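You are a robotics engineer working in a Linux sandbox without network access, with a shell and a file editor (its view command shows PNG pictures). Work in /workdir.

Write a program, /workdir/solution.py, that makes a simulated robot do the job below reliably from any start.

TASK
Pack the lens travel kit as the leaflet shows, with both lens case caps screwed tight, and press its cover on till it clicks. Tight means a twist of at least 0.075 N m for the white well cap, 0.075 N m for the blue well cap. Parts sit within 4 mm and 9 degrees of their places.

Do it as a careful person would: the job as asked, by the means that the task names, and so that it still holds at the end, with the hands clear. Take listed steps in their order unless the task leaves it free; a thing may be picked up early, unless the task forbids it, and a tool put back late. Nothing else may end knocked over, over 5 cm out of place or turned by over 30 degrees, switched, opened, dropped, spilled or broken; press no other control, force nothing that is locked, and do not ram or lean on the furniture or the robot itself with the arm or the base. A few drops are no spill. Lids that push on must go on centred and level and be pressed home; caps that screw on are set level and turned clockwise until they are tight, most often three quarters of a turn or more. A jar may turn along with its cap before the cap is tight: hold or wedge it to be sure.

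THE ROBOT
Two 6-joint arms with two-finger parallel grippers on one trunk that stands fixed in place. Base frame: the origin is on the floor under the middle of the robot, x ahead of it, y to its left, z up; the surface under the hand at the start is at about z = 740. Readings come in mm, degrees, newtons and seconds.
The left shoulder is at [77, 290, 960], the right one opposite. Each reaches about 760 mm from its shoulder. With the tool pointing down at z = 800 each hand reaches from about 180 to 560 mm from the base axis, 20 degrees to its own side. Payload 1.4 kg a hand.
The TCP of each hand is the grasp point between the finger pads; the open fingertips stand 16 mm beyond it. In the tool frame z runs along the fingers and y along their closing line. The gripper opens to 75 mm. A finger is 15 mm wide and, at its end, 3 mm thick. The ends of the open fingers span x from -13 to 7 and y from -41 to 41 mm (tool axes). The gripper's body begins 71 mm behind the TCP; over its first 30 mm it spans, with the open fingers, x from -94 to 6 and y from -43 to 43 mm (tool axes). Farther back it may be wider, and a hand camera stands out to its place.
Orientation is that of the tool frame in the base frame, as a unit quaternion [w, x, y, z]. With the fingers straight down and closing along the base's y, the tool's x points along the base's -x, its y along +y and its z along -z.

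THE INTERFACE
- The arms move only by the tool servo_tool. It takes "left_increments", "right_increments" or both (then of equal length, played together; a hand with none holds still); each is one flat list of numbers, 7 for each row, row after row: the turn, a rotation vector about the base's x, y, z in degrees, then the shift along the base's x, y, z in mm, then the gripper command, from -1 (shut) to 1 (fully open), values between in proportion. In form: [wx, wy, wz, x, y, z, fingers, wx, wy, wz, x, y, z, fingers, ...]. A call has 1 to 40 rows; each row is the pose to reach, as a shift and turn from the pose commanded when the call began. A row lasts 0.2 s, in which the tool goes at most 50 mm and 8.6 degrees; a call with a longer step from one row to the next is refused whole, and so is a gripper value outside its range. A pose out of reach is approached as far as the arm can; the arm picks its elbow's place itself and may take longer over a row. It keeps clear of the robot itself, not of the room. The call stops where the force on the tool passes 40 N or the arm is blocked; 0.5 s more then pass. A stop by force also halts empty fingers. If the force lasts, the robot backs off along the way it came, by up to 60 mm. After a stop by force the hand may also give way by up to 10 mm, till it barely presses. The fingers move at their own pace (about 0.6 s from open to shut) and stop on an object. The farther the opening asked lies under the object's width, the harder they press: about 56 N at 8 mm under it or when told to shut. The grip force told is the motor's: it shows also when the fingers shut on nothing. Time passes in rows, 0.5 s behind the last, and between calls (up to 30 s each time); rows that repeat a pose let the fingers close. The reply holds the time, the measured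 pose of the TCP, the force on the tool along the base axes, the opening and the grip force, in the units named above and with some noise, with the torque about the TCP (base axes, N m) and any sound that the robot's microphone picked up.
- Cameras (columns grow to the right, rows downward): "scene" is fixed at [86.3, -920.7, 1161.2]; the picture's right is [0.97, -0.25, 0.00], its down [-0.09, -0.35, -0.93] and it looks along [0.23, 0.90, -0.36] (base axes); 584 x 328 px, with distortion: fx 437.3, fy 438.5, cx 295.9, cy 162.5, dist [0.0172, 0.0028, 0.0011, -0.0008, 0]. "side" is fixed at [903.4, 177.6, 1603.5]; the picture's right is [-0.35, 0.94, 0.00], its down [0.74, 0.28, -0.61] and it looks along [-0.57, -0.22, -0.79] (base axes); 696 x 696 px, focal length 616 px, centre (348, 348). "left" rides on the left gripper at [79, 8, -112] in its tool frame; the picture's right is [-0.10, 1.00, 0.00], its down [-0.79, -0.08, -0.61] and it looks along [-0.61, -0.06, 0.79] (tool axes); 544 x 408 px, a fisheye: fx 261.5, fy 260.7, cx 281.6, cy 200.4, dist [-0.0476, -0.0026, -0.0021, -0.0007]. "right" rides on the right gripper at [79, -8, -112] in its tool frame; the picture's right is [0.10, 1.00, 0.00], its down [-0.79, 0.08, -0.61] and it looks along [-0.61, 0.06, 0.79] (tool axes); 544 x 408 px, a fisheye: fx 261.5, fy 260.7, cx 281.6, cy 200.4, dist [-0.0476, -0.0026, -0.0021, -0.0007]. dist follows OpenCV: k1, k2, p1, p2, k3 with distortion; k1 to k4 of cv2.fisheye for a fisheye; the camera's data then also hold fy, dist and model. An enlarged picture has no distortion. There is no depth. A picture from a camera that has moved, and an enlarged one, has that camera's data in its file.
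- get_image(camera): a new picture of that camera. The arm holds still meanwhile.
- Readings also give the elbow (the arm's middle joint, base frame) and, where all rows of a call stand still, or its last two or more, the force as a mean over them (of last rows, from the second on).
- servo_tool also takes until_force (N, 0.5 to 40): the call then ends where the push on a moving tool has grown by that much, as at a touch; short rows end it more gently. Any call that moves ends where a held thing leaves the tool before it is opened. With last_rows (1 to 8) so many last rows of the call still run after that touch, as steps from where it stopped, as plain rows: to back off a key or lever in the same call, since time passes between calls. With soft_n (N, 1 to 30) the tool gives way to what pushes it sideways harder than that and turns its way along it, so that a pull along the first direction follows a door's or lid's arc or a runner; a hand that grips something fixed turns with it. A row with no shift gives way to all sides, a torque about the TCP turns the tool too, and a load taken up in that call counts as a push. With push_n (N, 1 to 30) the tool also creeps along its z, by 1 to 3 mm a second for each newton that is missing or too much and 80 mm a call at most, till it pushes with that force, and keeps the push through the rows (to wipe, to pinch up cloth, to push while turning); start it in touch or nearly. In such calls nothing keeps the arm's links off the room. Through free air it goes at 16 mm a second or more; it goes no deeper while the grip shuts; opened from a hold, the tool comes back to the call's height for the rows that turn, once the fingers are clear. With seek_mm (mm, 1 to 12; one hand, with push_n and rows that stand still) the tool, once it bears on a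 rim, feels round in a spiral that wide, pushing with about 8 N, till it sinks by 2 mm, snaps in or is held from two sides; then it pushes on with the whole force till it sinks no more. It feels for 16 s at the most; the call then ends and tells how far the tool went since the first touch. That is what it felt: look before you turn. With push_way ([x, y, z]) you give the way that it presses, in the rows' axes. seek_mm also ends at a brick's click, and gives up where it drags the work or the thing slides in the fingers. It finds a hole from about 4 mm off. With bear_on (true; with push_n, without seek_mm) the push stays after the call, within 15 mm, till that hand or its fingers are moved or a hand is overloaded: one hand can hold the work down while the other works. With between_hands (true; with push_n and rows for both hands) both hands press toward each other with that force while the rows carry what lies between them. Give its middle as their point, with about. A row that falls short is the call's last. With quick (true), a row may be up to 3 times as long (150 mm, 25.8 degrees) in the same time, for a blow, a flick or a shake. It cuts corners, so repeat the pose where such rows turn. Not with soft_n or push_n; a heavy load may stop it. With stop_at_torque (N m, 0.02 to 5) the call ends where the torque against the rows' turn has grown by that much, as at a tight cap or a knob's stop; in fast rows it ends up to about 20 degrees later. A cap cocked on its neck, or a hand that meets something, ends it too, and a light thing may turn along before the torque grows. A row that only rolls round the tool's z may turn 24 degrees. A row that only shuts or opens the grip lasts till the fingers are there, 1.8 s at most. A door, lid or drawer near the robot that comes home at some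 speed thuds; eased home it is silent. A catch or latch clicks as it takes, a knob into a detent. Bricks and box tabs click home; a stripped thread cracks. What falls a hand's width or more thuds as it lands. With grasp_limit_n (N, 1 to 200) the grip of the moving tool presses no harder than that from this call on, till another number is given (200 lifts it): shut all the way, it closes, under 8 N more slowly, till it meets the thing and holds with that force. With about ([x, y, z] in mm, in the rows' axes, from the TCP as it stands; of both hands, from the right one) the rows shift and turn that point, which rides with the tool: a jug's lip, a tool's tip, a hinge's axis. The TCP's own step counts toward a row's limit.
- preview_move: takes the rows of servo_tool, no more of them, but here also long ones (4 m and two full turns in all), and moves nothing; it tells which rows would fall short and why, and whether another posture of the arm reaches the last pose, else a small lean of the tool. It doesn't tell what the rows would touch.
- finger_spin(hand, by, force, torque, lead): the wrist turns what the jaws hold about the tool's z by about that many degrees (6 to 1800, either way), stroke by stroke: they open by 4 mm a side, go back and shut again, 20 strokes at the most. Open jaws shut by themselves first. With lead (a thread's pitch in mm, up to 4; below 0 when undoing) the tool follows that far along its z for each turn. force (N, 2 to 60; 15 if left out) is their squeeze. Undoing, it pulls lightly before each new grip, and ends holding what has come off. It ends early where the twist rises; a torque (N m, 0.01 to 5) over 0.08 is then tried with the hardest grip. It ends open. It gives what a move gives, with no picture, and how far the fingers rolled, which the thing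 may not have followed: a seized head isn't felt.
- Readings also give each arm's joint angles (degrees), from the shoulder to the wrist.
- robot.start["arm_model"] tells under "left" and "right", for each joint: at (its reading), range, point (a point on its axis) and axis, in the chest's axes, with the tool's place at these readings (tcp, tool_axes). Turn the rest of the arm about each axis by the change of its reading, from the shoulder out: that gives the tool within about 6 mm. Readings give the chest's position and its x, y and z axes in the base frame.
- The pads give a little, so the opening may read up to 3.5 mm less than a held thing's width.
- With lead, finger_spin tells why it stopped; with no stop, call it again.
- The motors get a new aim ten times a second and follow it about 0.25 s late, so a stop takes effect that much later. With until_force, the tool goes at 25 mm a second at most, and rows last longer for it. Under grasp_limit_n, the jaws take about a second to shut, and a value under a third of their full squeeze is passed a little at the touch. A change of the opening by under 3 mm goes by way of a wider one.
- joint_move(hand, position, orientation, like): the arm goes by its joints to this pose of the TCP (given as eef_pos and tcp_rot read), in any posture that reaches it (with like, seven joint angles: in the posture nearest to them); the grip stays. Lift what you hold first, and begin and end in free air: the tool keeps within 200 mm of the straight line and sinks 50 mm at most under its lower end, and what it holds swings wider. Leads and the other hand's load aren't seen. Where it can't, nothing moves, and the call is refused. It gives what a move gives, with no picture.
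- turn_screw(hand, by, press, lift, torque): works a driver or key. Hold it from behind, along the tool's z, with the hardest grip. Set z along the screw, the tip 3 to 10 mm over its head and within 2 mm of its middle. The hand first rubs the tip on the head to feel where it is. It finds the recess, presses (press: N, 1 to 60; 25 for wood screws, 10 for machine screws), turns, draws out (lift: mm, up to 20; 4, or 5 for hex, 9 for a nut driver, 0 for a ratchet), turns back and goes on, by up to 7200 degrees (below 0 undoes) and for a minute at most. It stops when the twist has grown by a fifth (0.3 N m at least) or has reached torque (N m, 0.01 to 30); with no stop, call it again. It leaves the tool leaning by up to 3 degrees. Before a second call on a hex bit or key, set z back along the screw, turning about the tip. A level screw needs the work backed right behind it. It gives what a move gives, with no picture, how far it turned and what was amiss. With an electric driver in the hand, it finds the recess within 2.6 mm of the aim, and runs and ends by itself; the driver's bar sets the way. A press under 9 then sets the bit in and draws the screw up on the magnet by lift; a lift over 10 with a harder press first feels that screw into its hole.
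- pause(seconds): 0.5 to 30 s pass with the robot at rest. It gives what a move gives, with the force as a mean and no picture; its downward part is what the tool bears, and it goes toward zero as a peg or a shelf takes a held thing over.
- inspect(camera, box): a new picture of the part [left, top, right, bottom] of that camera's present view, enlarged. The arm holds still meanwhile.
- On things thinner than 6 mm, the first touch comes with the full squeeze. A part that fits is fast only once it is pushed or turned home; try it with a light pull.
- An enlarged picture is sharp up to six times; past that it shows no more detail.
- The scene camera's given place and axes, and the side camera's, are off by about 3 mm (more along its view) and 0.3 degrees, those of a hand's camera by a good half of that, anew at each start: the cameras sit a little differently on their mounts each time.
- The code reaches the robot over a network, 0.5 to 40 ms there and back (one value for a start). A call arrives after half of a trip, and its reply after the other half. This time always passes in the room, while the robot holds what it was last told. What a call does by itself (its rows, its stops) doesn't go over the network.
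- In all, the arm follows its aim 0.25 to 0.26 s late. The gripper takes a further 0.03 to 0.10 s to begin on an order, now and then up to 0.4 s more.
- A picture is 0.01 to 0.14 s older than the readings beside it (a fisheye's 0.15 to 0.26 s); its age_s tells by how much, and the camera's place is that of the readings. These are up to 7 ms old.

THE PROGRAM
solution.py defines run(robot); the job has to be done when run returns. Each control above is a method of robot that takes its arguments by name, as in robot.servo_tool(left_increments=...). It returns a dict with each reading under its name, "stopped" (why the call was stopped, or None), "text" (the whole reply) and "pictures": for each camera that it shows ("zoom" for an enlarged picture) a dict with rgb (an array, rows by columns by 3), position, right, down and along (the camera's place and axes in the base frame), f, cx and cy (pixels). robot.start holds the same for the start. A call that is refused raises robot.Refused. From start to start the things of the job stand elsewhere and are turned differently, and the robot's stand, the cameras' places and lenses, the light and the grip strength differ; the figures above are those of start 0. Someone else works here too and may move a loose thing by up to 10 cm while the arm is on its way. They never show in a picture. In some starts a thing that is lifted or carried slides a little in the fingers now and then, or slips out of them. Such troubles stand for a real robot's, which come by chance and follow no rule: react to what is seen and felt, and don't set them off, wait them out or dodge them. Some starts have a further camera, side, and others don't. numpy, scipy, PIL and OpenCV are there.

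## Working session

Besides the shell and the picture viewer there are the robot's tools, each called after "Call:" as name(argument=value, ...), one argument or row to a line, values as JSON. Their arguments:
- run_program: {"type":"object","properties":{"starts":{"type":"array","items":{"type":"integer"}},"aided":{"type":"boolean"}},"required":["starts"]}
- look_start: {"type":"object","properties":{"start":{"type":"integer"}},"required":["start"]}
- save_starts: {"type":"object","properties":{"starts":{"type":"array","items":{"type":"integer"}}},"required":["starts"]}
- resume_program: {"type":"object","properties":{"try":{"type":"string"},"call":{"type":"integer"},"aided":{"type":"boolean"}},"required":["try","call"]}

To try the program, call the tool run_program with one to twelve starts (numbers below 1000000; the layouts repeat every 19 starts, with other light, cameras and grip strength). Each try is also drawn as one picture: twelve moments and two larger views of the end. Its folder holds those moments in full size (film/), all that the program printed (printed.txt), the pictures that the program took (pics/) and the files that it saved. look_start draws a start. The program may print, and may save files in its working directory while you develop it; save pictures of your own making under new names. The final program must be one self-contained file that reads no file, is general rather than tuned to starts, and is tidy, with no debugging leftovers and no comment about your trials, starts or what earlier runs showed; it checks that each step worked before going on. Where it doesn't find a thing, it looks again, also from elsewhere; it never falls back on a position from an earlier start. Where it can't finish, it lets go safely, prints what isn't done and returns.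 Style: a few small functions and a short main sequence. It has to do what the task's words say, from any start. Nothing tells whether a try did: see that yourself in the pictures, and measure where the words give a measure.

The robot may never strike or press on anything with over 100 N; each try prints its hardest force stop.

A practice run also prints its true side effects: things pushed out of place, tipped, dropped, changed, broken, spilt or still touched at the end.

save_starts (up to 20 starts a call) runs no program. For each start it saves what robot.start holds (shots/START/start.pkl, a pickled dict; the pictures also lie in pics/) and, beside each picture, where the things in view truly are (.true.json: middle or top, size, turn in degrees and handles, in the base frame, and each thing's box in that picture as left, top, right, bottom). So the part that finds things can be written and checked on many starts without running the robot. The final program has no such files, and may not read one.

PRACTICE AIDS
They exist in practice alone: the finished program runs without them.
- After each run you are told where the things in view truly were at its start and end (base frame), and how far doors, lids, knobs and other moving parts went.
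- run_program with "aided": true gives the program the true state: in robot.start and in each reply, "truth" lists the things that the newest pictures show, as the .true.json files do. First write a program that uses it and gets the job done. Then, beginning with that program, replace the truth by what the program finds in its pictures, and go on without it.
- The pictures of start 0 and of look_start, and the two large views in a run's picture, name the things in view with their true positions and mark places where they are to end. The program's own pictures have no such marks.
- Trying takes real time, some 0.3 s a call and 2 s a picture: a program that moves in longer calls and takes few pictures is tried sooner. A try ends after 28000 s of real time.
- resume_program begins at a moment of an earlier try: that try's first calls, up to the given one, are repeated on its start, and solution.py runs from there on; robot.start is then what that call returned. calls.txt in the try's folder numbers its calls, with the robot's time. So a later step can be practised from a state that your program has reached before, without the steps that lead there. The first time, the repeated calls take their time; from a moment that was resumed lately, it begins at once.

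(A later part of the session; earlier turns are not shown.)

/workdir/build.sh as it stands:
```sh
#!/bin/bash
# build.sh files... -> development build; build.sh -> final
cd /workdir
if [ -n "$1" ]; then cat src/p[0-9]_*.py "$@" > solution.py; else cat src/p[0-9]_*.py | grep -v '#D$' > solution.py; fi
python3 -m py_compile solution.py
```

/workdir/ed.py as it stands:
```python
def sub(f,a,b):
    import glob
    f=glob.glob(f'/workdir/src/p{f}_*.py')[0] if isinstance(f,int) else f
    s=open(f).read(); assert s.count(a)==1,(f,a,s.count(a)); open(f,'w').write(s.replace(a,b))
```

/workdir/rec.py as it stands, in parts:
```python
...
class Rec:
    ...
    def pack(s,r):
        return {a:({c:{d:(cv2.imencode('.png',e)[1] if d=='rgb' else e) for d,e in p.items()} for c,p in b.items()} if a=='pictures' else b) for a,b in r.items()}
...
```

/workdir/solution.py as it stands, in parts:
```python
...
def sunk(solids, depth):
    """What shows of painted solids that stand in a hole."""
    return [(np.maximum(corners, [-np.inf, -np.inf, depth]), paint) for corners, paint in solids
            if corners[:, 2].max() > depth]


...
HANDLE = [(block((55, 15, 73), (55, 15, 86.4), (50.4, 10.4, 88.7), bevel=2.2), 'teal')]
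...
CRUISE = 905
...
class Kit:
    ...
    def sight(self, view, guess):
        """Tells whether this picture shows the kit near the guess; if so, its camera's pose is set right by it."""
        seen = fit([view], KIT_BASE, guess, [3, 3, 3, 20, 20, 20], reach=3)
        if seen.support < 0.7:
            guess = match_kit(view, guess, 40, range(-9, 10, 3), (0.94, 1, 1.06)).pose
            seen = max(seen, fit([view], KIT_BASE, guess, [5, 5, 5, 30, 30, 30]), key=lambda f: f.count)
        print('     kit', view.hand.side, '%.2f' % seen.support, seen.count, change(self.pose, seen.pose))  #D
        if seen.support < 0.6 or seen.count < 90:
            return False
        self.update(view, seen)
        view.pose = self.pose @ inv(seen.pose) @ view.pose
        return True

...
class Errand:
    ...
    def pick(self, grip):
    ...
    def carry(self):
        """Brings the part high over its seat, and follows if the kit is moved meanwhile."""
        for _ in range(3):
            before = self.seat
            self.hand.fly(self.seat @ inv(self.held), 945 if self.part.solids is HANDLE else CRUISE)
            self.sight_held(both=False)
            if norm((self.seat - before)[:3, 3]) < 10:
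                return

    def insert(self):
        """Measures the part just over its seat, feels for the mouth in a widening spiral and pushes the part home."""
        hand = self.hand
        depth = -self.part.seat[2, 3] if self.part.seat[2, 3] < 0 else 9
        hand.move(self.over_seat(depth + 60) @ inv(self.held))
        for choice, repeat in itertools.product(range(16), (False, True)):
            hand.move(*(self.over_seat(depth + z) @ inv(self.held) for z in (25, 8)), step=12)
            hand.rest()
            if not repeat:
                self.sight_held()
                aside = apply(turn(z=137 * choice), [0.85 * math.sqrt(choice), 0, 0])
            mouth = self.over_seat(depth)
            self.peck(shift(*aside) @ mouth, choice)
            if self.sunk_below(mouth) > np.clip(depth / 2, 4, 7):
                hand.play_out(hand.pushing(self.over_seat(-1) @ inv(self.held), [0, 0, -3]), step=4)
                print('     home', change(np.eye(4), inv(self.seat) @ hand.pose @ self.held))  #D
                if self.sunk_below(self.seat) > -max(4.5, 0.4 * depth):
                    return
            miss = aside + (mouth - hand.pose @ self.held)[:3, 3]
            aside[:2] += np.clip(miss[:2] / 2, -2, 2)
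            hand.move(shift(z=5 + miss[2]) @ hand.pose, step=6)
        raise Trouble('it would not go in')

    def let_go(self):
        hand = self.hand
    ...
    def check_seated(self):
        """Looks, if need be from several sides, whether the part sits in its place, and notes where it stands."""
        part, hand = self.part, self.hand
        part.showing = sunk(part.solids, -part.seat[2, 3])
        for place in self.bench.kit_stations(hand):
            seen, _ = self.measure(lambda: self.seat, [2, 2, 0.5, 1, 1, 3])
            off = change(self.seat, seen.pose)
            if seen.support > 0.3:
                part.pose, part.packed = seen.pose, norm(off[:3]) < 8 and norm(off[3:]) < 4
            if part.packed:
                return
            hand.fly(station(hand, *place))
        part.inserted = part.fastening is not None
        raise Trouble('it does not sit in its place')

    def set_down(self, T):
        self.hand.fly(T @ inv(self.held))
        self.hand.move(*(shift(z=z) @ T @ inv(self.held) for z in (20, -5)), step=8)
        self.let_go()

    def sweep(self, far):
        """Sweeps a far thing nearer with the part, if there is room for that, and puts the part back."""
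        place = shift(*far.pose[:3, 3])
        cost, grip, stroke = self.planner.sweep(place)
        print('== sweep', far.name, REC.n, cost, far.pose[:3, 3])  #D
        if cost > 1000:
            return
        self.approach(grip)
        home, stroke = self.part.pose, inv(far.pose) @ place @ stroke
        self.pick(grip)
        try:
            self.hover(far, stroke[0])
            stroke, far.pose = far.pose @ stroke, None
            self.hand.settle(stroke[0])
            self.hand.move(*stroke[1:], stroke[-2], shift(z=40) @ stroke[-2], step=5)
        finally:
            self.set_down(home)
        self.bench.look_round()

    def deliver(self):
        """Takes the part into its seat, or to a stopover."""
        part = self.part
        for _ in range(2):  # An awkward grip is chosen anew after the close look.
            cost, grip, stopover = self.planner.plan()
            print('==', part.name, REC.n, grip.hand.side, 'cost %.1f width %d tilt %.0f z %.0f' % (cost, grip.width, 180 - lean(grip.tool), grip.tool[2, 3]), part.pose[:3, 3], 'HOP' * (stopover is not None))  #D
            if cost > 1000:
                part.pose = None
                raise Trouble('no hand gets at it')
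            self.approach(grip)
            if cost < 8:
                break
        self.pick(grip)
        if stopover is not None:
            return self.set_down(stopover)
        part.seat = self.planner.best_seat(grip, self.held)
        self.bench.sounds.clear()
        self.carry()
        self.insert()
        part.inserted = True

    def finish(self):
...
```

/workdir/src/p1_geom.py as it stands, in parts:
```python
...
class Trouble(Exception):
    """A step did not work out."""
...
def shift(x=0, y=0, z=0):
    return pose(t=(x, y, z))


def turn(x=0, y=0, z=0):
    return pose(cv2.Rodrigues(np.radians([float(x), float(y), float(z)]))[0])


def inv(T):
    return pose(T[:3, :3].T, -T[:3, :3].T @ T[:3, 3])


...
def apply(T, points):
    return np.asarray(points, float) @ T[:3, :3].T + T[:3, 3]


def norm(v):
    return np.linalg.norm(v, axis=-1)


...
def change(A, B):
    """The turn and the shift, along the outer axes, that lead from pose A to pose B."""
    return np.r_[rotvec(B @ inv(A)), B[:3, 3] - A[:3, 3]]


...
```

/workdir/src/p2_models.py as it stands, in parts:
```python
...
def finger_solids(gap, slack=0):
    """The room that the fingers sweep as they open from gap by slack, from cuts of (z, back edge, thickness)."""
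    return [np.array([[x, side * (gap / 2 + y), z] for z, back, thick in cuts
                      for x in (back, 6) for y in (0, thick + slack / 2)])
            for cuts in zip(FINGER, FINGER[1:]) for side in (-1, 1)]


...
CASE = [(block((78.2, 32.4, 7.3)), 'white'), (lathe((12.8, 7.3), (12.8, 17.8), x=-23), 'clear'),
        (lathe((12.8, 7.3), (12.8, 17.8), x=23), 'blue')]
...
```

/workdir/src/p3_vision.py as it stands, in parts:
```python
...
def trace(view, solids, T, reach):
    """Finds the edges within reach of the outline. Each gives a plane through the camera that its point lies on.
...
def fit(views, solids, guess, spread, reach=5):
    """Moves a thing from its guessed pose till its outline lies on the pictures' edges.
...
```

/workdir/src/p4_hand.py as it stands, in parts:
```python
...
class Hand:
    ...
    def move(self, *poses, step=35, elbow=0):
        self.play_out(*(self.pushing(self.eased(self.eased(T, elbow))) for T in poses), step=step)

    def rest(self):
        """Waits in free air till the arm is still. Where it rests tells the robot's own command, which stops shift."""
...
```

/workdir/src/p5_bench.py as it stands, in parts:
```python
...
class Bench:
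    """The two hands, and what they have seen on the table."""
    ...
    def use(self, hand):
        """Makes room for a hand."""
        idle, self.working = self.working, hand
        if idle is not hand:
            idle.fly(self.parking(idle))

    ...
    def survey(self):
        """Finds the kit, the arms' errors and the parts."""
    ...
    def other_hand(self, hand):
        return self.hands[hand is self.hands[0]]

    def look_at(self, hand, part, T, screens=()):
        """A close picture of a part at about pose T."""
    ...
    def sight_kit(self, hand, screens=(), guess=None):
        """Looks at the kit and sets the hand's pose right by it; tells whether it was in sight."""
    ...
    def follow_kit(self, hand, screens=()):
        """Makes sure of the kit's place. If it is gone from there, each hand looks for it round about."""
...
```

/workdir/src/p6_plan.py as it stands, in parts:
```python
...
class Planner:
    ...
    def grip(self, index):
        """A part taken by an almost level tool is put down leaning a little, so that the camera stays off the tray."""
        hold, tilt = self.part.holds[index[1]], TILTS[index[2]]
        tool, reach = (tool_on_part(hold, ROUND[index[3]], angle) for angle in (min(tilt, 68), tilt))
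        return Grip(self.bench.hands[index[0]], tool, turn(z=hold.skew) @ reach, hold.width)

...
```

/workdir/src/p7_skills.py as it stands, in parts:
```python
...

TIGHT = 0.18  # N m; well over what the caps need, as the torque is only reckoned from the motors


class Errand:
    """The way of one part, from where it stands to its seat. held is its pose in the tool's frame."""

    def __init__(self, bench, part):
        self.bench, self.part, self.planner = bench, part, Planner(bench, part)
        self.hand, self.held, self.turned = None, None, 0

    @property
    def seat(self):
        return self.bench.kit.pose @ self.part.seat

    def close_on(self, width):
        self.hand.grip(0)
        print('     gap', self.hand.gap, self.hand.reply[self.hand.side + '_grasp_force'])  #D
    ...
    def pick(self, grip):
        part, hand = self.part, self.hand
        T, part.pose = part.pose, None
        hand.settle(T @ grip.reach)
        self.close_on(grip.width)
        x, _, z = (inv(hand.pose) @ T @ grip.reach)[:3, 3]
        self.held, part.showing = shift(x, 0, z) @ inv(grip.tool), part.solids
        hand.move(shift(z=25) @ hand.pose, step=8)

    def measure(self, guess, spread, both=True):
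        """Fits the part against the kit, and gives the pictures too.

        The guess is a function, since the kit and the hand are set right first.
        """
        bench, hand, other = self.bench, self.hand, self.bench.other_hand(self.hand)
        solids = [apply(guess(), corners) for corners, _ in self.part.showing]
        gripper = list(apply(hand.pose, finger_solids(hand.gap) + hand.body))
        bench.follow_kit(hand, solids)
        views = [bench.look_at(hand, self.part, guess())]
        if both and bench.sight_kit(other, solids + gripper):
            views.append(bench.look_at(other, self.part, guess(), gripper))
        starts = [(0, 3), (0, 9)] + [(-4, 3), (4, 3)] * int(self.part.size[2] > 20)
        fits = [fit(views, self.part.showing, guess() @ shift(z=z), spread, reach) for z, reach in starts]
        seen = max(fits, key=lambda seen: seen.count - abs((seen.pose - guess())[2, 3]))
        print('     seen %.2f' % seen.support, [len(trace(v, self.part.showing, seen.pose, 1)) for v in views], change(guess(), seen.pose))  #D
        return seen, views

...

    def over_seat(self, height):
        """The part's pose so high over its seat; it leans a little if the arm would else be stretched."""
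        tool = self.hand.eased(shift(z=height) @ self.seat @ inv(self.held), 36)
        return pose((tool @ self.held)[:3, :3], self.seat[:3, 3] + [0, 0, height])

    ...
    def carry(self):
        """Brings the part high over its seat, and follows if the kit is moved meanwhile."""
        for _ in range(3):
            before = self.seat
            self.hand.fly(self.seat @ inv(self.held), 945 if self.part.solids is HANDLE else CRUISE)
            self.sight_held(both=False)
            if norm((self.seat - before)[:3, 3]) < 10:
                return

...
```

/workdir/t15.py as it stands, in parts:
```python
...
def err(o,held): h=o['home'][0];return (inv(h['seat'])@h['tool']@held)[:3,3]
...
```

```bash
cd /workdir && cat src/p1_geom.py && cat smoke.py && cat t12.py && cat su.py
```

```text
"""Packs the lens travel kit. Lengths are in mm, angles in degrees, poses are 4 x 4 matrices."""
import collections
import itertools
import math

import cv2
import numpy as np
from scipy.linalg import block_diag
from scipy.spatial.transform import Rotation


class Trouble(Exception):
    """A step did not work out."""


# ---------------------------------------------------------------- geometry

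def pose(R=np.eye(3), t=(0, 0, 0)):
    T = np.eye(4)
    T[:3, :3], T[:3, 3] = R, t
    return T


def shift(x=0, y=0, z=0):
    return pose(t=(x, y, z))


def turn(x=0, y=0, z=0):
    return pose(cv2.Rodrigues(np.radians([float(x), float(y), float(z)]))[0])


def inv(T):
    return pose(T[:3, :3].T, -T[:3, :3].T @ T[:3, 3])


def rotvec(T):
    return np.degrees(Rotation.from_matrix(T[:3, :3]).as_rotvec())


def apply(T, points):
    return np.asarray(points, float) @ T[:3, :3].T + T[:3, 3]


def norm(v):
    return np.linalg.norm(v, axis=-1)


def unit(v):
    return v / (norm(v)[..., None] + 1e-12)


def change(A, B):
    """The turn and the shift, along the outer axes, that lead from pose A to pose B."""
    return np.r_[rotvec(B @ inv(A)), B[:3, 3] - A[:3, 3]]


def changed(T, d):
    return pose((turn(*d[:3]) @ T)[:3, :3], T[:3, 3] + d[3:])


def bearing(v):
    return math.degrees(math.atan2(v[1], v[0]))


def heading(T):
    return bearing(T[:, 0])


def lean(T):  #D
    return math.degrees(math.acos(np.clip(T[2, 2], -1, 1)))  #D
def ramp(x, zero, one):
    return np.clip((x - zero) / (one - zero), 0, 1)


# ---------------------------------------------------------------- the arms

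UPPER_ARM, FOREARM, FOREARM_BEND, WRIST, TOOL = 264.0, 252.24, 13.76, 73.8, np.array([44, 0, 166.5])
JOINT_LOW, JOINT_HIGH = np.array([-120, -40, 19, -86, -80, -117]), np.array([120, 110, 150, 86, 80, 117])
STIFFNESS = np.array([80, 80, 80, 10, 10, 10])  # N m per radian
INWARD_SWING = 68  # Farther in, an arm comes close to the trunk.
DOWN = turn(y=180)

# What to expect of an arm's errors before they are measured.
ERROR_MEAN = np.r_[np.zeros(7), -0.8, np.zeros(10), 0.11, 0.13, -0.09, 0.6, 1]
ERROR_SPREAD = np.r_[0.4, 0.4, 1, 2.5, 2.5, 1.5,  # the joints' zeros
                     0.3, 0.4, 0.3, 8, 5, 3,  # the stand's turn and shift
                     0.2, 0.2, 1, 2, 1.5, 2.5,  # the gripper's turn and shift
                     0.02, 0.04, 0.08, 0.2, 0.2]  # the first joint's play and the others' sag


def forward(base, q):
    """The tool's pose at joint angles q, for an arm whose first axis passes through base."""
    a = np.radians([q[1], q[1] + q[2] - FOREARM_BEND, q[1] + q[2] + q[3]])
    links = np.array([UPPER_ARM, FOREARM, WRIST])
    wrist = shift(*base) @ turn(z=q[0]) @ shift(20 + links @ np.sin(a), 0, links @ np.cos(a))
    return wrist @ turn(y=q[1] + q[2] + q[3]) @ turn(x=q[4]) @ turn(z=q[5]) @ shift(*TOOL)


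def joints(base, T):
    """The joint angles for tool pose T; the elbow comes out straight if T is too far."""
    w = T[:3, 3] - T[:3, :3] @ TOOL - base
    swing = math.degrees(math.atan2(w[1], w[0]))
    S = turn(z=-swing) @ T
    pitch = math.atan2(S[0, 2], S[2, 2]) % (2 * math.pi)
    r, z = math.hypot(w[0], w[1]) - 20 - WRIST * math.sin(pitch), w[2] - WRIST * math.cos(pitch)
    bend = math.acos(np.clip((r * r + z * z - UPPER_ARM ** 2 - FOREARM ** 2) / (2 * UPPER_ARM * FOREARM), -1, 1))
    shoulder = math.atan2(r, z) - math.atan2(FOREARM * math.sin(bend), UPPER_ARM + FOREARM * math.cos(bend))
    elbow = bend + math.radians(FOREARM_BEND)
    side, roll = -math.asin(np.clip(S[1, 2], -1, 1)), math.atan2(S[1, 0], S[1, 1])
    return np.r_[swing, np.degrees([shoulder, elbow, pitch - shoulder - elbow, side, roll])]


def leeway(q):
    return min((q - JOINT_LOW).min(), (JOINT_HIGH - q).min())


def true_pose(base, q, play, errors):
    """The tool's pose at the readings q, given the arm's errors and the side that its play has gone to."""
    upper, fore, wrist, side = np.sin(np.radians([q[1], q[1] + q[2] - FOREARM_BEND, q[1] + q[2] + q[3], q[4]]))
    loads = np.array([-play, wrist + 1.6 * fore + 2.4 * upper, wrist + 1.6 * fore, wrist, -0.73 * side])
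    arm = forward((0, 0, 0), q + errors[:6] + np.r_[loads * errors[18:], 0])
    return shift(*base + errors[9:12]) @ turn(*errors[6:9]) @ arm @ turn(*errors[12:15]) @ shift(*errors[15:18])


# smoke.py layouts : runs solution.py against a kinematic echo with stubbed vision
from t9 import *
import io,contextlib
time.sleep=lambda s:None
class Echo:
    Refused=Replay.Refused
    def __init__(s,st):
        s.start=s.r=pickle.load(open(f'shots/{st}/start.pkl','rb'));s.T={k:read_pose(s.r,k) for k in('left','right')};s.M={k:inv(s.T[k])@camera_pose(s.start['pictures'][k]) for k in s.T};s.n=0;s.t=0;s.turned=0;s.pics=0
    def inspect(s,camera,box):
        assert 0<=box[0]<box[2]<=544 and 0<=box[1]<box[3]<=408,box
        s.n+=1;s.pics+=1;C=s.T[camera]@s.M[camera]
        return dict(pictures=dict(zoom=dict(rgb=np.full((64,64,3),170,np.uint8),f=60,cx=32,cy=32,position=C[:3,3],right=C[:3,0],down=C[:3,1],along=C[:3,2])))
    def pause(s,**k): s.n+=1;s.t+=.5;return s.r
    def servo_tool(s,**k):
        s.r=dict(s.r,stopped=None,text='',heard='snap');s.n+=1
        for side in s.T:
            if side+'_increments' in k:
                R=np.reshape(k[side+'_increments'],(-1,7));P=[s.T[side]]+[changed(s.T[side],r[:6]) for r in R];s.t+=.5+.2*len(R)
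                D=np.array([change(a,b) for a,b in zip(P,P[1:])]);assert norm(D[:,:3]).max()<8.6 and norm(D[:,3:]).max()<50 and 0<len(R)<=40 and abs(R[:,6]).max()<=1,(norm(D[:,:3]).max(),len(R))
                base=np.array([60,300 if side=='left' else -300,960]);lw=min(leeway(joints(base,T)) for T in P)
                if lw<-1: print('LEEWAY',s.n,side,lw,min((joints(base,T) for T in P),key=leeway).round(),file=sys.stderr)
                if 'stop_at_torque' in k:
                    for i,d in enumerate(D):
                        s.turned-=d[2]
                        if s.turned>=275: P=P[:i+2];s.r['stopped']='torque';break
                s.T[side]=T=P[-1];x,y,z,w=Rotation.from_matrix(T[:3,:3]).as_quat();s.r[side+'_eef_pos']=T[:3,3].tolist();s.r[side+'_tcp_rot']=[w,x,y,z]
                s.r[side+'_finger_gap']=(R[-1,6]+1)*37.5 or s.width-1
        return s.r
for st in map(int,sys.argv[1:]):
    G={};exec(compile(open('solution.py').read().split('import pickle, traceback')[0],'solution.py','exec'),G);E=G['REC']=Echo(st);b0=bench(st)
    G['fit']=lambda v,s,g,*a,**k:G['Fit'](g,1,200,np.eye(6))
    G['match_kit']=lambda *a,**k:G['Find'](1,b0.kit.pose)
    G['search']=lambda v,p,*a:[G['Find'](1,o.pose) for o in b0.parts+b0.spares if o.name==p.name and o.pose is not None]
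    ps=G['Hand'].pushing;G['Hand'].pushing=lambda h,T,f=(0,0,0):ps(h,T,np.array(f)*(1 if f[2]<-9 else .3))
    G['paint_share']=lambda *a:1
    pk=G['Errand'].pick
    def pick2(P,g,*a): E.width=g.width;E.turned=0;return pk(P,g,*a)
    G['Errand'].pick=pick2
    o=io.StringIO()
    try:
        with contextlib.redirect_stdout(o): G['run'](E)
    finally: open('tmp/smoke.txt','w').write(o.getvalue())
    print(st,"calls %d pics %d t %.0f cpu %.0f"%(E.n,E.pics,E.t,time.process_time()),*[l[:60].strip() for l in o.getvalue().split('\n') if l.startswith(('The','Stop','GIVE','     twist')) or 'HOP' in l],sep=' | ')
import off
from off import *
np.set_printoptions(precision=1,suppress=True,linewidth=200,sign=' ',floatmode='fixed')
def mk(d):
    v=View.__new__(View);v.__dict__.update(d);v.raw=cv2.imdecode(d['png'],1);v.free=cv2.imdecode(d['free'],0);v.rgb=cv2.GaussianBlur(np.float32(v.raw/d['white']),(0,0),.8)
    v.hand=type('H',(),dict(white=d['white'],side=d['side']));return v
P={p.name:p for p in leaflet_parts()}
def cases():
    for f in sorted(glob.glob('tmp/cv_*.pkl')):
        for o in pickle.load(open(f,'rb')):
            if o['home'] and len(o['held'])>1:
                h=o['home'][0];o['err']=lambda held,h=h:(h['tool']@held-h['seat'])[2,3]+.7
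                if o['err'](o['held0'])<12: yield o
def report(D):
    for k in sorted(D):
        v=np.array(D[k]);print('%-8s'%k,len(v),'mean',v.mean(0),'sd',v.std(0),'max',abs(v).max(0))
if __name__=='__main__':
  SET=[(.25,.001,.06,30),(.25,.4,.06,30),(.25,1,.06,30),(.4,.6,.12,30),(.12,.6,.06,30)]
  D=collections.defaultdict(list)
  for o in cases():
    p=P[o['name']];row=[o['err'](o['held0'])]
    if sys.argv[1]=='held':
        c=o['held'][1];V=[mk(d) for d in c['views']];row.append(o['err'](c['held']))
    else: c=o['pre'];V=[mk(d) for d in c['views']]
    for off.BIAS,off.SLACK,off.NOISE,off.WORTH in SET:
        if sys.argv[1]=='held':
            s=max((fit(V,c['solids'],c['guess'],c['spread'],r) for r in(3,9)),key=lambda f:f.count);row.append(o['err'](inv(c['tool'])@s.pose))
        else:
            T=stand(V[::-1],p,stand(V[:1],p,o['T0'],8).pose,8).pose;row.append(row[0]+(T-o['T'])[2,3])
    if sys.argv[1]!='held': row.append(row[0]+(o['T0']-o['T'])[2,3])
    D[o['name'].split()[-1]].append(row)
  report(D)
# su.py runs : one line per run part: pecks, low scores, troubles
import sys,glob,re
for d in sorted(x for r in sys.argv[1:] for x in glob.glob(f'/workdir/runs/{r}')):
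    L=[l.strip() for l in open(d+'/printed.txt') if l.strip()];out=[];cur=None
    def flush():
        if cur: out.append(cur['h']+('' if cur['p']==1 else ' P%d'%cur['p'])+''.join(' '+x for x in cur['x']))
    for l in L:
        w=l.split()
        if l.startswith('=='):
            l=re.sub(r'== sweep \D+ (\d+) (\d+).*',r'== swe \1 right cost \2 width 12 tilt 0',l);flush();m=re.match(r'== (\D+) (\d+) (\w)\w+ cost (\S+) width (\d+) tilt (\d+)',l);n=m[1].split()
            cur=dict(h='%s@%s%s%s'%(n[0][:3]+(n[1][0] if len(n)>1 else ''),m[2],m[3],m[6])+(' c'+m[4] if float(m[4])>12 else '')+' HOP'*('HOP' in l),p=0,x=[])
            continue
        X=cur['x'] if cur else out
        if w[0]=='peck': cur['p']+=1
        elif w[0]=='twist': X.append('%s%s:%s%s'%(w[1][0],w[3],w[5],'T'*(w[6]=='True')))
        elif w[0] in('pre','seen') and float(w[1])<.55: X.append(w[0]+w[1])
        elif w[0]=='kit' and (float(w[2])<.6 or int(w[3])<90): X.append('k'+w[1][0]+'!')
        elif w[0]=='TEXT':
            t=re.sub(r"'stops so far[^']*',? ?",'',l.split('[',1)[1]).replace('stopped in row','row')
            if len(t)>3 and not re.fullmatch(r"'head pan[^']*'.",t) and 'torque grew' not in t: X.append('<%s %s>'%(w[1],t[1:70]))
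        elif w[0] in('The','Trouble','Stopped:','GIVEUP','Traceback','NOTE'): X.append('{%s}'%l[:70])
        elif l.startswith('find tray'): X.append('ROUND(%s)'%w[2])
    flush();print(d.split('/')[-1],' | '.join(out)[:1800])
```

```bash
cd /workdir && cat > q.py <<'E'
from t15 import *
def ch(o,L=22,k=(1.5,1)):
    a=max(o['c'][k],key=lambda c:np.sqrt(c['count']*c['support'])*np.exp(-norm(c['d']*[.5,.5,.5,1,1,1])/L))
    return a
print(len(O))
for o in O:
    a=ch(o);d=change(o['tool']@o['held0'],o['tool']@a['held']);d0=change(o['tool']@o['held0'],o['tool']@o['old'])
    if norm(d[3:]-d0[3:])>3.5 or norm(d[3:])>6 or a['support']<.5:
        e=(err(o,a['held']),err(o,o['old'])) if o['home'] else ''
        print(o['run'][-8:],o['name'],o['pts'],'%.2f'%a['support'],d,d0,*e)
E
OMP_NUM_THREADS=1 python3 q.py | cut -c1-220
```

```text
419
start202 cover [93, 7] 0.79 [-0.1 -0.1  0.0  1.4 -0.8 -6.1] [ 0.4  0.8 -0.0  0.4 -0.2 -6.3] [ 0.1  1.9 -1.2] [ 0.2  3.0 -1.4]
start203 mirror [70, 93] 0.70 [-0.1 -0.2 -0.0 -0.5  0.3  1.1] [-0.1 -0.1  2.4 -2.7  1.8  4.2] [-0.2  0.2 -3.2] [ 2.2 -0.8 -0.1]
start203 cover [89, 64] 0.41 [-0.2  0.3 -0.1 -0.4 -0.1  0.2] [-1.3  0.7 -0.0 -0.0 -0.0 -0.3] [-1.4 -2.5  1.5] [-1.0 -2.3  1.1]
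start204 purple blister [34, 10] 0.29 [ 0.1  0.1  0.0 -1.1  0.0  1.1] [-4.9 -3.1  0.1 -2.1  1.3  3.9] [-1.8 -0.2  1.4] [-3.3 -0.5  4.2]
start205 cover [58, 32] 0.88 [-0.1 -0.0  0.1 -0.1 -1.0 -5.9] [-0.1 -0.0  0.0 -0.2 -1.3 -6.4] [-0.5  0.0 -1.2] [-0.9  0.1 -1.6]
start206 mirror [57, 73] 0.81 [ 7.7  3.1  0.1 -2.6  4.5 -1.7] [ 2.2  1.0 -0.0 -0.1 -0.4 -1.6] [-5.3 -1.7 -1.3] [ 0.1 -1.1 -1.3]
start208 purple blister [38, 55] 0.45 [ 0.4 -0.2 -0.0  0.7  1.0  0.4] [ 0.6 -0.3 -0.0  0.7  1.2  0.3] [-0.7  2.0 -0.2] [-0.5  2.0 -0.3]
start210 mirror [52, 73] 0.55 [ 9.9 -1.1 -0.1  2.4 13.4  0.8] [-0.1 -0.1  0.0  2.0 10.9 -0.9] [-1.7 -1.0  0.9] [ 0.8 -1.0 -0.8]
start212 purple blister [46, 61] 0.55 [ 0.1  0.0 -0.0 -0.4  1.3  1.6] [ 0.5 -0.1 -0.0 -0.7 -0.2 -2.4] [-1.5 -0.4  0.1] [ 0.2 -0.6 -3.8]
start214 white cap [115, 0] 0.66 [ 0.3  0.1 -0.0  0.1 -0.4 -0.7] [ 0.8  0.2 -0.0  0.5 -2.8  4.8] [ 0.0 -1.8 -0.4] [ 0.5  0.4  5.2]
start215 cover [49, 66] 0.72 [ 0.4  1.3  0.0 -2.1  0.6  2.6] [ 6.9 -0.8  0.2  0.8  9.5  3.2]
start216 purple blister [47, 55] 0.80 [ 0.5 -0.1  0.0 -0.2  1.0  0.8] [ 1.3 -0.4  0.0 -1.0 -0.8 -3.9] [-1.0 -2.6  0.3] [ 1.1 -3.0 -4.4]
start222 purple blister [70, 44] 0.94 [ 0.2  0.2 -0.1 -0.1  0.1  3.4] [ 0.6  0.4 -0.0 -0.7  0.3 -5.8] [ 1.0  0.4  2.4] [ 1.5  0.4 -6.8]
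```

```bash
cd /workdir && cat > q.py <<'E'
from t15 import *
def ch(o,L=22,w=.5,k=(1.5,1)):
    a=max(o['c'][k],key=lambda c:np.sqrt(c['count']*c['support'])*np.exp(-norm(c['d']*[w,w,w,1,1,1])/L))
    return a
S=[o for o in O if o['home']]
for L in (15,22,30):
  for w in (.5,.75,1,1.5):
    e=np.array([err(o,(lambda a:a['held'] if a['support']>.4 else o['held0'])(ch(o,L,w))) for o in S]);e[:,2]+=.7
    print(L,w,np.array2string(np.sqrt((e**2).mean(0)),precision=3,floatmode='fixed'),abs(e).max(0),(norm(e)>4).sum())
e=np.array([err(o,o['old']) for o in S]);e[:,2]+=.7
print(np.array2string(np.sqrt((e**2).mean(0)),precision=3,floatmode='fixed'),abs(e).max(0),(norm(e)>4).sum())
for o in O:
    if o['name']=='mirror' and o['run'][-3:] in('206','210','203'):
        print(o['run'])
        for c in o['c'][(1.5,1)]: print('  ',c['count'],'%.2f'%c['support'],c['d'],err(o,c['held']))
E
OMP_NUM_THREADS=1 python3 q.py | cut -c1-220
```

```text
15 0.5 [ 1.129  1.360  1.095] [ 5.5  5.2  5.3] 14
15 0.75 [ 1.129  1.359  1.093] [ 5.5  5.2  5.3] 14
15 1 [ 1.129  1.358  1.078] [ 5.5  5.2  5.3] 13
15 1.5 [ 1.129  1.360  1.051] [ 5.5  5.5  4.6] 13
22 0.5 [ 1.159  1.328  1.035] [ 5.5  4.7  5.3] 14
22 0.75 [ 1.127  1.354  1.070] [ 5.5  5.2  5.3] 15
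22 1 [ 1.129  1.354  1.066] [ 5.5  5.2  5.3] 15
22 1.5 [ 1.129  1.355  1.065] [ 5.5  5.2  5.3] 14
30 0.5 [ 1.188  1.325  1.020] [ 5.5  4.7  5.3] 14
30 0.75 [ 1.126  1.331  1.053] [ 5.5  4.7  5.3] 14
30 1 [ 1.125  1.343  1.061] [ 5.5  5.2  5.3] 14
30 1.5 [ 1.122  1.354  1.072] [ 5.5  5.2  5.3] 15
[ 1.109  1.277  1.113] [ 5.5  4.3  6.1] 14
037_start203
   112 0.70 [ 0.0 -0.2 -0.0  0.2  0.2 -1.4] [-0.2  0.2 -3.2]
   113 0.70 [ 0.0 -0.2  0.0  0.2  0.2 -1.3] [-0.2  0.2 -3.2]
   107 0.63 [ 0.0 -0.2  0.1  2.5  0.3  3.3] [-0.0  0.1 -8.3]
   104 0.58 [ 0.1 -0.2  0.1  4.0  0.3  6.9] [ -0.1   0.1 -12.2]
   123 0.80 [-0.0 -0.2 -0.0 -1.0  0.2 -4.4] [-0.1  0.2  0.1]
   69 0.42 [-0.2 -8.4  0.1  3.0  0.5  2.4] [-6.3 -0.1 -7.3]
   59 0.34 [-0.0  8.5  0.0  0.8  0.2  2.6] [ 6.1 -0.0 -6.4]
037_start206
   93 0.70 [-0.2 -1.8 -0.1  2.2  0.1  1.3] [ 0.3 -1.1 -1.1]
   95 0.71 [-0.2 -1.8 -0.1  2.2  0.1  1.3] [ 0.3 -1.2 -1.1]
   85 0.61 [-0.1 -1.7 -0.0  0.9  0.2  5.0] [-0.9 -1.2 -4.7]
   88 0.60 [-0.1 -1.1  0.0 -0.6  0.4  8.6] [-2.1 -1.4 -8.3]
   78 0.63 [-0.1 -0.8 -0.1  0.9  0.1 -4.5] [ 0.1 -1.1  4.8]
   106 0.81 [-0.2 -8.3 -0.2  2.3  0.6  1.9] [-5.3 -1.7 -1.3]
   93 0.67 [-0.2  9.3 -0.1 -0.4  0.4  1.8] [ 7.7 -1.5 -0.5]
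037_start210
   18 0.15 [-0.0  0.1 -0.1  0.0  0.5 -0.5] [12.0 -2.0  0.5]
   20 0.16 [-0.0 -0.0 -0.1  0.0  0.5 -0.4] [12.0 -2.0  0.4]
   9 0.07 [-0.1 -0.0 -0.0  0.0  0.5  4.9] [11.9 -2.1 -4.8]
   9 0.07 [-0.1 -0.0 -0.0 -0.0  0.5  9.9] [11.9 -2.0 -9.9]
   18 0.14 [-0.0  0.1 -0.1  0.1  0.6 -1.4] [12.1 -2.1  1.4]
   57 0.55 [ -0.3 -10.0  -0.0  -5.0  -0.7   0.1] [-1.7 -1.0  0.9]
   17 0.13 [-0.0 10.1 -0.0  0.1  0.3  1.2] [20.8 -1.8 -0.6]
```

```bash
cd /workdir && cat > q.py <<'E'
from ed import sub
import re
s=open('src/p7_skills.py').read()
a=s.index('    def measure(self');b=s.index('    def over_seat')
new='''    def follow_kit(self, T):
        """Makes sure of the kit's place, with the part at pose T in the way."""
        self.bench.follow_kit(self.hand, [apply(T, corners) for corners, _ in self.part.showing])

    def pictures(self, T):
        """Close pictures of the part at about pose T, also from the idle hand if that sees the kit."""
        bench, hand, other = self.bench, self.hand, self.bench.other_hand(self.hand)
        gripper = list(apply(hand.pose, finger_solids(hand.gap) + hand.body))
        views = [bench.look_at(hand, self.part, T)]
        if bench.sight_kit(other, [apply(T, corners) for corners, _ in self.part.showing] + gripper):
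            views.append(bench.look_at(other, self.part, T, gripper))
        return views

    def sight_held(self):
        """Looks how the part sits in the fingers. It may slide and swivel along the pads, but hardly across them."""
        hand, on_pads = self.hand, inv(PADS) @ self.gripped
        self.follow_kit(hand.pose @ self.held)
        views, pads = self.pictures(hand.pose @ self.held), hand.pose @ PADS
        self.check_held()
        solids = [(apply(on_pads, corners), paint) for corners, paint in self.part.solids]
        spread = ([3, 3, 3] if self.part.solids is CASE else [0.2, 1, 0.2]) + [1.5, 0.6, 1.5]
        sideways = np.cross(pads[:3, 1], [0, 0, 1])
        fits = [fit(views, solids, shift(*x * sideways + [0, 0, z]) @ pads @ turn(y=swivel), spread, reach)
                for x, z, swivel, reach in SLIDES]
        seen = max(fits, key=lambda f: f.count * f.support * math.exp(-norm(change(pads, f.pose)) / 14))
        self.held = inv(hand.pose) @ seen.pose @ on_pads if seen.support > 0.4 else self.gripped
        print('     seen %.2f' % seen.support, [len(trace(v, solids, seen.pose, 1)) for v in views], change(hand.pose @ self.gripped, seen.pose @ on_pads))  #D
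        if norm(change(pads, seen.pose)) > 5: print('NOTE slid %.2f' % seen.support, change(pads, seen.pose).round())  #D

'''
s=s[:a]+new+s[b:]
open('src/p7_skills.py','w').write(s)
sub(7,'''only reckoned from the motors
''','''only reckoned from the motors
PADS = shift(z=10)  # Where the fingers hold a part, in the tool's frame.

# Where to look for a part that may have slid in the fingers: sideways, up, swivelled, and how far about.
SLIDES = [(0, 0, 0, 3), (0, 0, 0, 9), (0, -5, 0, 3), (0, -10, 0, 3), (0, 4, 0, 3),
          (-9, 0, 0, 6), (9, 0, 0, 6), (0, -3, -10, 6), (0, -3, 10, 6)]
''')
sub(7,'''    """The way of one part, from where it stands to its seat. held is its pose in the tool's frame."""
''','''    """The way of one part, from where it stands to its seat.

    gripped is its pose in the tool's frame when it was picked up, held that when it was last seen.
    """
''')
sub(7,"self.hand, self.held, self.turned = None, None, 0","self.hand, self.gripped, self.held, self.turned = None, None, None, 0")
sub(7,'''        self.held, part.showing = shift(x, 0, z) @ inv(grip.tool), part.solids
        hand.move(shift(z=25) @ hand.pose, step=8)
''','''        self.held = self.gripped = shift(x, 0, z) @ inv(grip.tool)
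        part.showing = part.solids
        hand.move(shift(z=25) @ hand.pose, step=8)

    def check_held(self):
        if self.hand.gap < 2:
            raise Trouble('it slipped out of the fingers')
''')
sub(7,"            self.sight_held(both=False)\n","            self.check_held()\n            self.follow_kit(self.hand.pose @ self.held)\n")
E
python3 q.py; grep -n "measure\|follow_kit" src/p7_skills.py
```

```text
66:    def follow_kit(self, T):
68:        self.bench.follow_kit(self.hand, [apply(T, corners) for corners, _ in self.part.showing])
82:        self.follow_kit(hand.pose @ self.held)
136:            self.follow_kit(self.hand.pose @ self.held)
173:        bench.follow_kit(self.hand, self.part.hulls(self.seat))
182:        bench.follow_kit(self.hand, self.part.hulls(self.seat))
230:            seen, _ = self.measure(lambda: self.seat, [2, 2, 0.5, 1, 1, 3])
```

```bash
cd /workdir && for r in runs/035_start72 runs/039_start7 runs/040_start214; do echo $r; awk '/== cover/{p=1} p' $r/printed.txt | grep -v '^$' | grep -v ' rest ' | cut -c1-170 | head -24; done
```

```text
runs/035_start72
== cover 843 left cost 0.7 width 16 tilt 15 z 93 [424.   205.7  743.32] 
     pre 1.00 1.00 [ 0.16  0.01 -0.39  3.22 -1.81 -2.62] z 740.7
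     pre 1.00 1.00 [0.09 0.02 0.01 0.06 0.21 0.62] z 741.3
     settle [-0.63  1.23  0.17] e 105
     gap 15.5 58.9
   TEXT 855 servo_tool ['stopped in row 7 (left hand): the held thing left the tool; the commanded pose is now the measured one']
The cover: the left arm was stopped: stopped in row 7 (left hand): the held thing left the tool; the commanded pose is now the measured one.
TROUBLE 855
  find cover 0.92 [415. 207. 744.] 0.91 [416. 207. 743.] 0.32 [ 587. -203.  744.]
  find green blister 0.82 [298. 163. 746.] 0.78 [244. 208. 747.]
  find tray 0.85 [-0.    0.   -0.13  1.46 -0.13  0.  ]
== cover 896 left cost 1.8 width 16 tilt 10 z 92 [414.96 206.84 743.55] 
     pre 1.00 1.00 [-0.17  0.24 -0.08  0.21  0.53 -2.85] z 740.7
     pre 1.00 1.00 [-0.17  0.31  0.03 -0.32 -0.47  0.12] z 740.8
     settle [-1.45 -1.03 -0.29] e 108
     gap 15.5 58.9
     kit left 0.85 418 [-0.12  0.21 -0.2   0.37 -1.42  1.19]
     seen 0.91 [58] [ 0.57  0.01  0.   -0.02 -0.46  0.85]
     kit left 0.85 501 [ 0.09 -0.2   0.21  0.8   1.34 -0.58]
     kit right 0.73 153 [ 0.03  0.21 -0.25 -0.63 -0.77  0.3 ]
     seen 0.90 [58, 39] [ 0.1  -0.01  0.03 -0.06 -0.19 -0.64]
     peck [0 0] [0. 0.] [-0.25  0.26 -0.38 -1.23 -3.12 -0.97]
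     home [-0.26  0.26 -0.41 -1.52 -2.99 -1.27]
   TEXT 922 servo_tool ['heard: snap']
runs/039_start7
== cover 439 left cost 0.0 width 16 tilt 0 z 92 [470.08 414.13 742.75] 
     pre 1.00 1.00 [-0.08  0.12  0.26 -0.8   0.85 -1.55] z 741.2
     pre 1.00 1.00 [-0.15  0.2  -0.02  0.04 -0.27 -0.92] z 740.3
     settle [-0.52  0.45 -0.72] e 82
     gap 15.5 56.4
NOTE perturb [-17.  84.   8.]
   TEXT 449 servo_tool ['stopped in row 7 (left hand): the held thing left the tool; the commanded pose is now the measured one']
The cover: the left arm was stopped: stopped in row 7 (left hand): the held thing left the tool; the commanded pose is now the measured one.
TROUBLE 449
  find cover 0.84 [471. 419. 741.] 0.84 [471. 419. 741.]
  find cleaner bottle 0.86 [345. -19. 741.] 0.28 [ 297. -154.  742.]
  find tweezers tube 0.94 [ 457. -186.  746.]
  find mirror 0.65 [ 457. -105.  746.] 0.26 [283. 376. 746.] 0.24 [281. 458. 746.]
  find drops bottle 0.92 [ 273. -266.  745.] 0.22 [196. -72. 740.] 0.21 [ 195. -362.  743.]
  find wipes 0.92 [ 296. -159.  744.] 0.30 [ 298. -140.  744.] 0.25 [346. -17. 743.] 0.23 [348. -29. 746.]
  find wand 0.89 [ 458. -251.  745.]
  find blue blister 0.76 [287. 454. 746.] 0.74 [290. 367. 747.] 0.62 [341. 324. 746.] 0.48 [ 469. -115.  747.]
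  find purple blister 0.62 [339. 456. 745.] 0.59 [340. 412. 746.] 0.56 [286. 499. 745.]
  find green blister 0.74 [288. 410. 747.] 0.62 [341. 368. 746.]
  find tray 0.90 [ 0.    0.    0.13  0.36 -3.15  0.  ]
== cover 490 left cost 0.2 width 16 tilt 5 z 92 [470.83 418.73 740.92] 
     pre 1.00 1.00 [ 0.03 -0.11 -0.04 -2.41 -2.71 -0.26] z 740.7
     pre 0.99 1.00 [ 0.01 -0.15  0.02  0.16 -0.04  0.22] z 740.9
     settle [-0.33  0.15  1.04] e 91
runs/040_start214
== cover 884 left cost 0.4 width 16 tilt 10 z 92 [440.86 204.65 742.42] 
     pre 1.00 1.00 [ 0.11  0.01  0.14 -0.54 -2.88 -0.69] z 741.7
     pre 1.00 1.00 [ 0.14 -0.08 -0.03 -0.03  0.5   0.25] z 742.0
     settle [ 0.49  0.8  -0.41] e 95
     gap 15.4 54.9
   TEXT 896 servo_tool ['stopped in row 8 (left hand): the held thing left the tool; the commanded pose is now the measured one']
Trouble with the cover: the left arm was stopped: stopped in row 8 (left hand): the held thing left the tool; the commanded pose is now the measured one.
TROUBLE 896
  find cover 0.96 [434. 213. 743.] 0.96 [434. 213. 743.] 0.22 [391.  49. 741.]
  find green blister 0.66 [307. 168. 746.] 0.66 [258. 215. 745.] 0.30 [309. 144. 747.]
  find tray 0.96 [ 0.   -0.    0.14 -0.21  0.82  0.  ]
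== cover 936 left cost 0.6 width 16 tilt 10 z 92 [433.64 213.23 743.08] 
     pre 1.00 1.00 [-0.1   0.15 -0.11 -1.16  0.5  -1.56] z 741.5
     pre 1.00 1.00 [-0.12  0.12  0.02 -0.1   0.05  0.4 ] z 741.9
     settle [-0.34  0.67  0.4 ] e 98
     gap 15.4 54.6
     kit left 0.90 502 [-0.04 -0.12 -0.31 -0.6  -0.18  0.23]
     seen 0.83 [58] [-0.03  0.34 -0.   -0.43 -0.06 -0.02]
     kit left 0.91 452 [ 0.07 -0.16  0.07  0.21  0.17 -0.13]
     kit right 0.70 155 [ 0.12  0.09 -0.08 -0.55  0.49  0.21]
     seen 0.85 [57, 66] [ 0.06 -0.26  0.01 -0.71 -0.    1.08]
   TEXT 959 servo_tool ['heard: snap']
     peck [0 0] [0. 0.] [ 0.13 -0.21 -0.08  0.6   0.64 -1.58]
     home [-0.11 -0.09  0.01  0.2  -0.62 -0.98]
```

```bash
cd /workdir && cat > q.py <<'E'
from ed import sub
sub(7,'''            seen, _ = self.measure(lambda: self.seat, [2, 2, 0.5, 1, 1, 3])
''','''            self.follow_kit(self.seat)
            views = self.pictures(self.seat)
            fits = [fit(views, part.showing, shift(z=z) @ self.seat, [2, 2, 0.5, 1, 1, 3], reach) for z, reach in starts]
            seen = max(fits, key=lambda f: f.count - abs((f.pose - self.seat)[2, 3]))
''')
sub(7,'''        part.showing = sunk(part.solids, -part.seat[2, 3])
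''','''        part.showing = sunk(part.solids, -part.seat[2, 3])
        starts = [(0, 3), (0, 9)] + [(-4, 3), (4, 3)] * int(part.size[2] > 20)
''')
sub(7,'''        """Measures the part just over its seat, feels for the mouth in a widening spiral and pushes the part home."""
''','''        """Measures the part just over its seat, feels for the mouth in a widening spiral and pushes the part home.

        Tells whether it went in.
        """
''')
sub(7,"itertools.product(range(16), (False, True))","itertools.product(range(20 if self.part.racked else 12), (False, True))")
sub(7,'''-max(4.5, 0.4 * depth):
                    return
''','''-max(4.5, 0.4 * depth):
                    return True
''')
sub(7,'''step=6)
        raise Trouble('it would not go in')
''','''step=6)
        return False
''')
sub(7,'''    def check_held(self):
        if self.hand.gap < 2:
            raise Trouble('it slipped out of the fingers')
''','''    def check_held(self):
        if self.hand.gap < 2:
            raise Trouble('it slipped out of the fingers')

    def fly(self, T):
        """Carries the part to above pose T. The cover has to clear what stands in the kit."""
        self.hand.fly(T @ inv(self.held), CRUISE + 40 * (self.part.solids is HANDLE))
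        self.check_held()
''')
sub(7,'''            self.hand.fly(self.seat @ inv(self.held), 945 if self.part.solids is HANDLE else CRUISE)
            self.check_held()
''','''            self.fly(self.seat)
''')
sub(7,'''        self.hand.fly(T @ inv(self.held))
''','''        self.fly(T)
''')
sub(7,'''        """Takes the part into its seat, or to a stopover."""
''','''        """Takes the part into its seat, or to a stopover. If it does not go in, it is put back to be gripped anew."""
''')
sub(7,'''                break
        self.pick(grip)
''','''                break
        home = part.pose
        self.pick(grip)
''')
sub(7,'''        self.insert()
        part.inserted = True
''','''        part.inserted = self.insert()
        if not part.inserted:
            self.set_down(home)
            raise Trouble('it would not go in')
''')
E
python3 q.py; ./build.sh; awk 'length>120{print FILENAME": "FNR": "length}' solution.py; ./build.sh rec.py; OMP_NUM_THREADS=1 timeout 500 python3 smoke.py 3 13
```

```text
solution.py: 1306: 121
3 | calls 740 pics 261 t 796 cpu 84 | twist right tilt 5 turn 185 False 31 [ 22.72 -10.38 -23 | twist right tilt 2 turn 92 True 31 [  6.7   -1.84 -23.1 | twist right tilt 3 turn 0 True 31 [  6.93 -10.86 -23.12 | twist right tilt 9 turn 187 False 31 [  4.66 -19.98 -19 | twist right tilt 3 turn 90 True 31 [  1.64 -10.61 -19.1 | twist right tilt 6 turn -0 True 31 [ -1.93 -14.81 -19.4 | The kit is packed and its cover has clicked on.
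13 | calls 767 pics 267 t 872 cpu 146 | twist left tilt 23 turn 140 False 31 [-23.2   -8.84 -42 | twist left tilt 23 turn 140 True 31 [-23.2   -8.84 -42. | twist left tilt 22 turn -0 True 31 [-25.84 -16.54 -42.8 | twist left tilt 8 turn 197 False 31 [ -5.67  20.27 -35. | twist left tilt 3 turn 80 True 31 [  1.65  15.41 -35.43 | twist left tilt 9 turn -0 True 31 [  0.    24.01 -35.92 | The kit is packed and its cover has clicked on.
```

```bash
cd /workdir && cat > q.py <<'E'
from ed import sub
sub(7,'''            views = self.pictures(self.seat)
            fits = [fit(views, part.showing, shift(z=z) @ self.seat, [2, 2, 0.5, 1, 1, 3], reach) for z, reach in starts]
''','''            views, spread = self.pictures(self.seat), [2, 2, 0.5, 1, 1, 3]
            fits = [fit(views, part.showing, shift(z=z) @ self.seat, spread, reach) for z, reach in starts]
''')
E
python3 q.py; cat e16.py; cat dev.py
```

```text
_carry=Errand.carry
RNG=np.random.default_rng()
def carry(self):
    a=RNG.uniform(0,6.28);d=np.r_[RNG.uniform(50,100)*np.array([np.cos(a),np.sin(a)]),RNG.uniform(-25,25)]
    print('NOTE perturb',d.round())
    self.bench.kit.state[-3:]+=d
    _carry(self)
Errand.carry=carry
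def run(robot):
    bench = Bench(robot)
    bench.survey()
    for i in (0,1,2,3,7,15,16,20):
        if i<len(bench.parts): pack(bench, bench.parts[i])
    pack(bench, bench.parts[-1])
    bench.use(None)


class Enough(Exception): pass
_pack=pack;_round=Bench.look_round
def look_round(b):
    if b.rounds>3: raise Enough('too many rounds')
    if b.rounds>b.__dict__.get('before',9): raise Enough('skip')
    _round(b)
Bench.look_round=look_round
def pack(bench,part):
    bench.before=bench.rounds
    try: _pack(bench,part)
    except (Trouble,Enough) as e:
        print('GIVEUP',e)
        if 'many' in str(e): raise Trouble('too many rounds')
```

```bash
cd /workdir && cat > e17.py <<'E'


_insert=Errand.insert
DONE=set()
def insert(self):
    if self.part.name in DONE: return _insert(self)
    DONE.add(self.part.name);hand=self.hand
    depth = -self.part.seat[2, 3] if self.part.seat[2, 3] < 0 else 9
    hand.move(*(self.over_seat(depth + z) @ inv(self.held) for z in (60, 25, 8)), step=12)
    hand.rest();self.sight_held()
    return False
Errand.insert=insert
def run(robot):
    bench = Bench(robot)
    bench.survey()
    k=int(robot.start['left_eef_pos'][0]*10)%2
    for i in ((0,1,3,11,14,15),(7,11,12,13,14,18))[k]:
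        try: pack(bench, bench.parts[i])
        except Trouble as e: print('GIVEUP',e)
    pack(bench, bench.parts[-1])
    bench.use(None)
E
./build.sh e17.py rec.py
```

```text
(no output)
```

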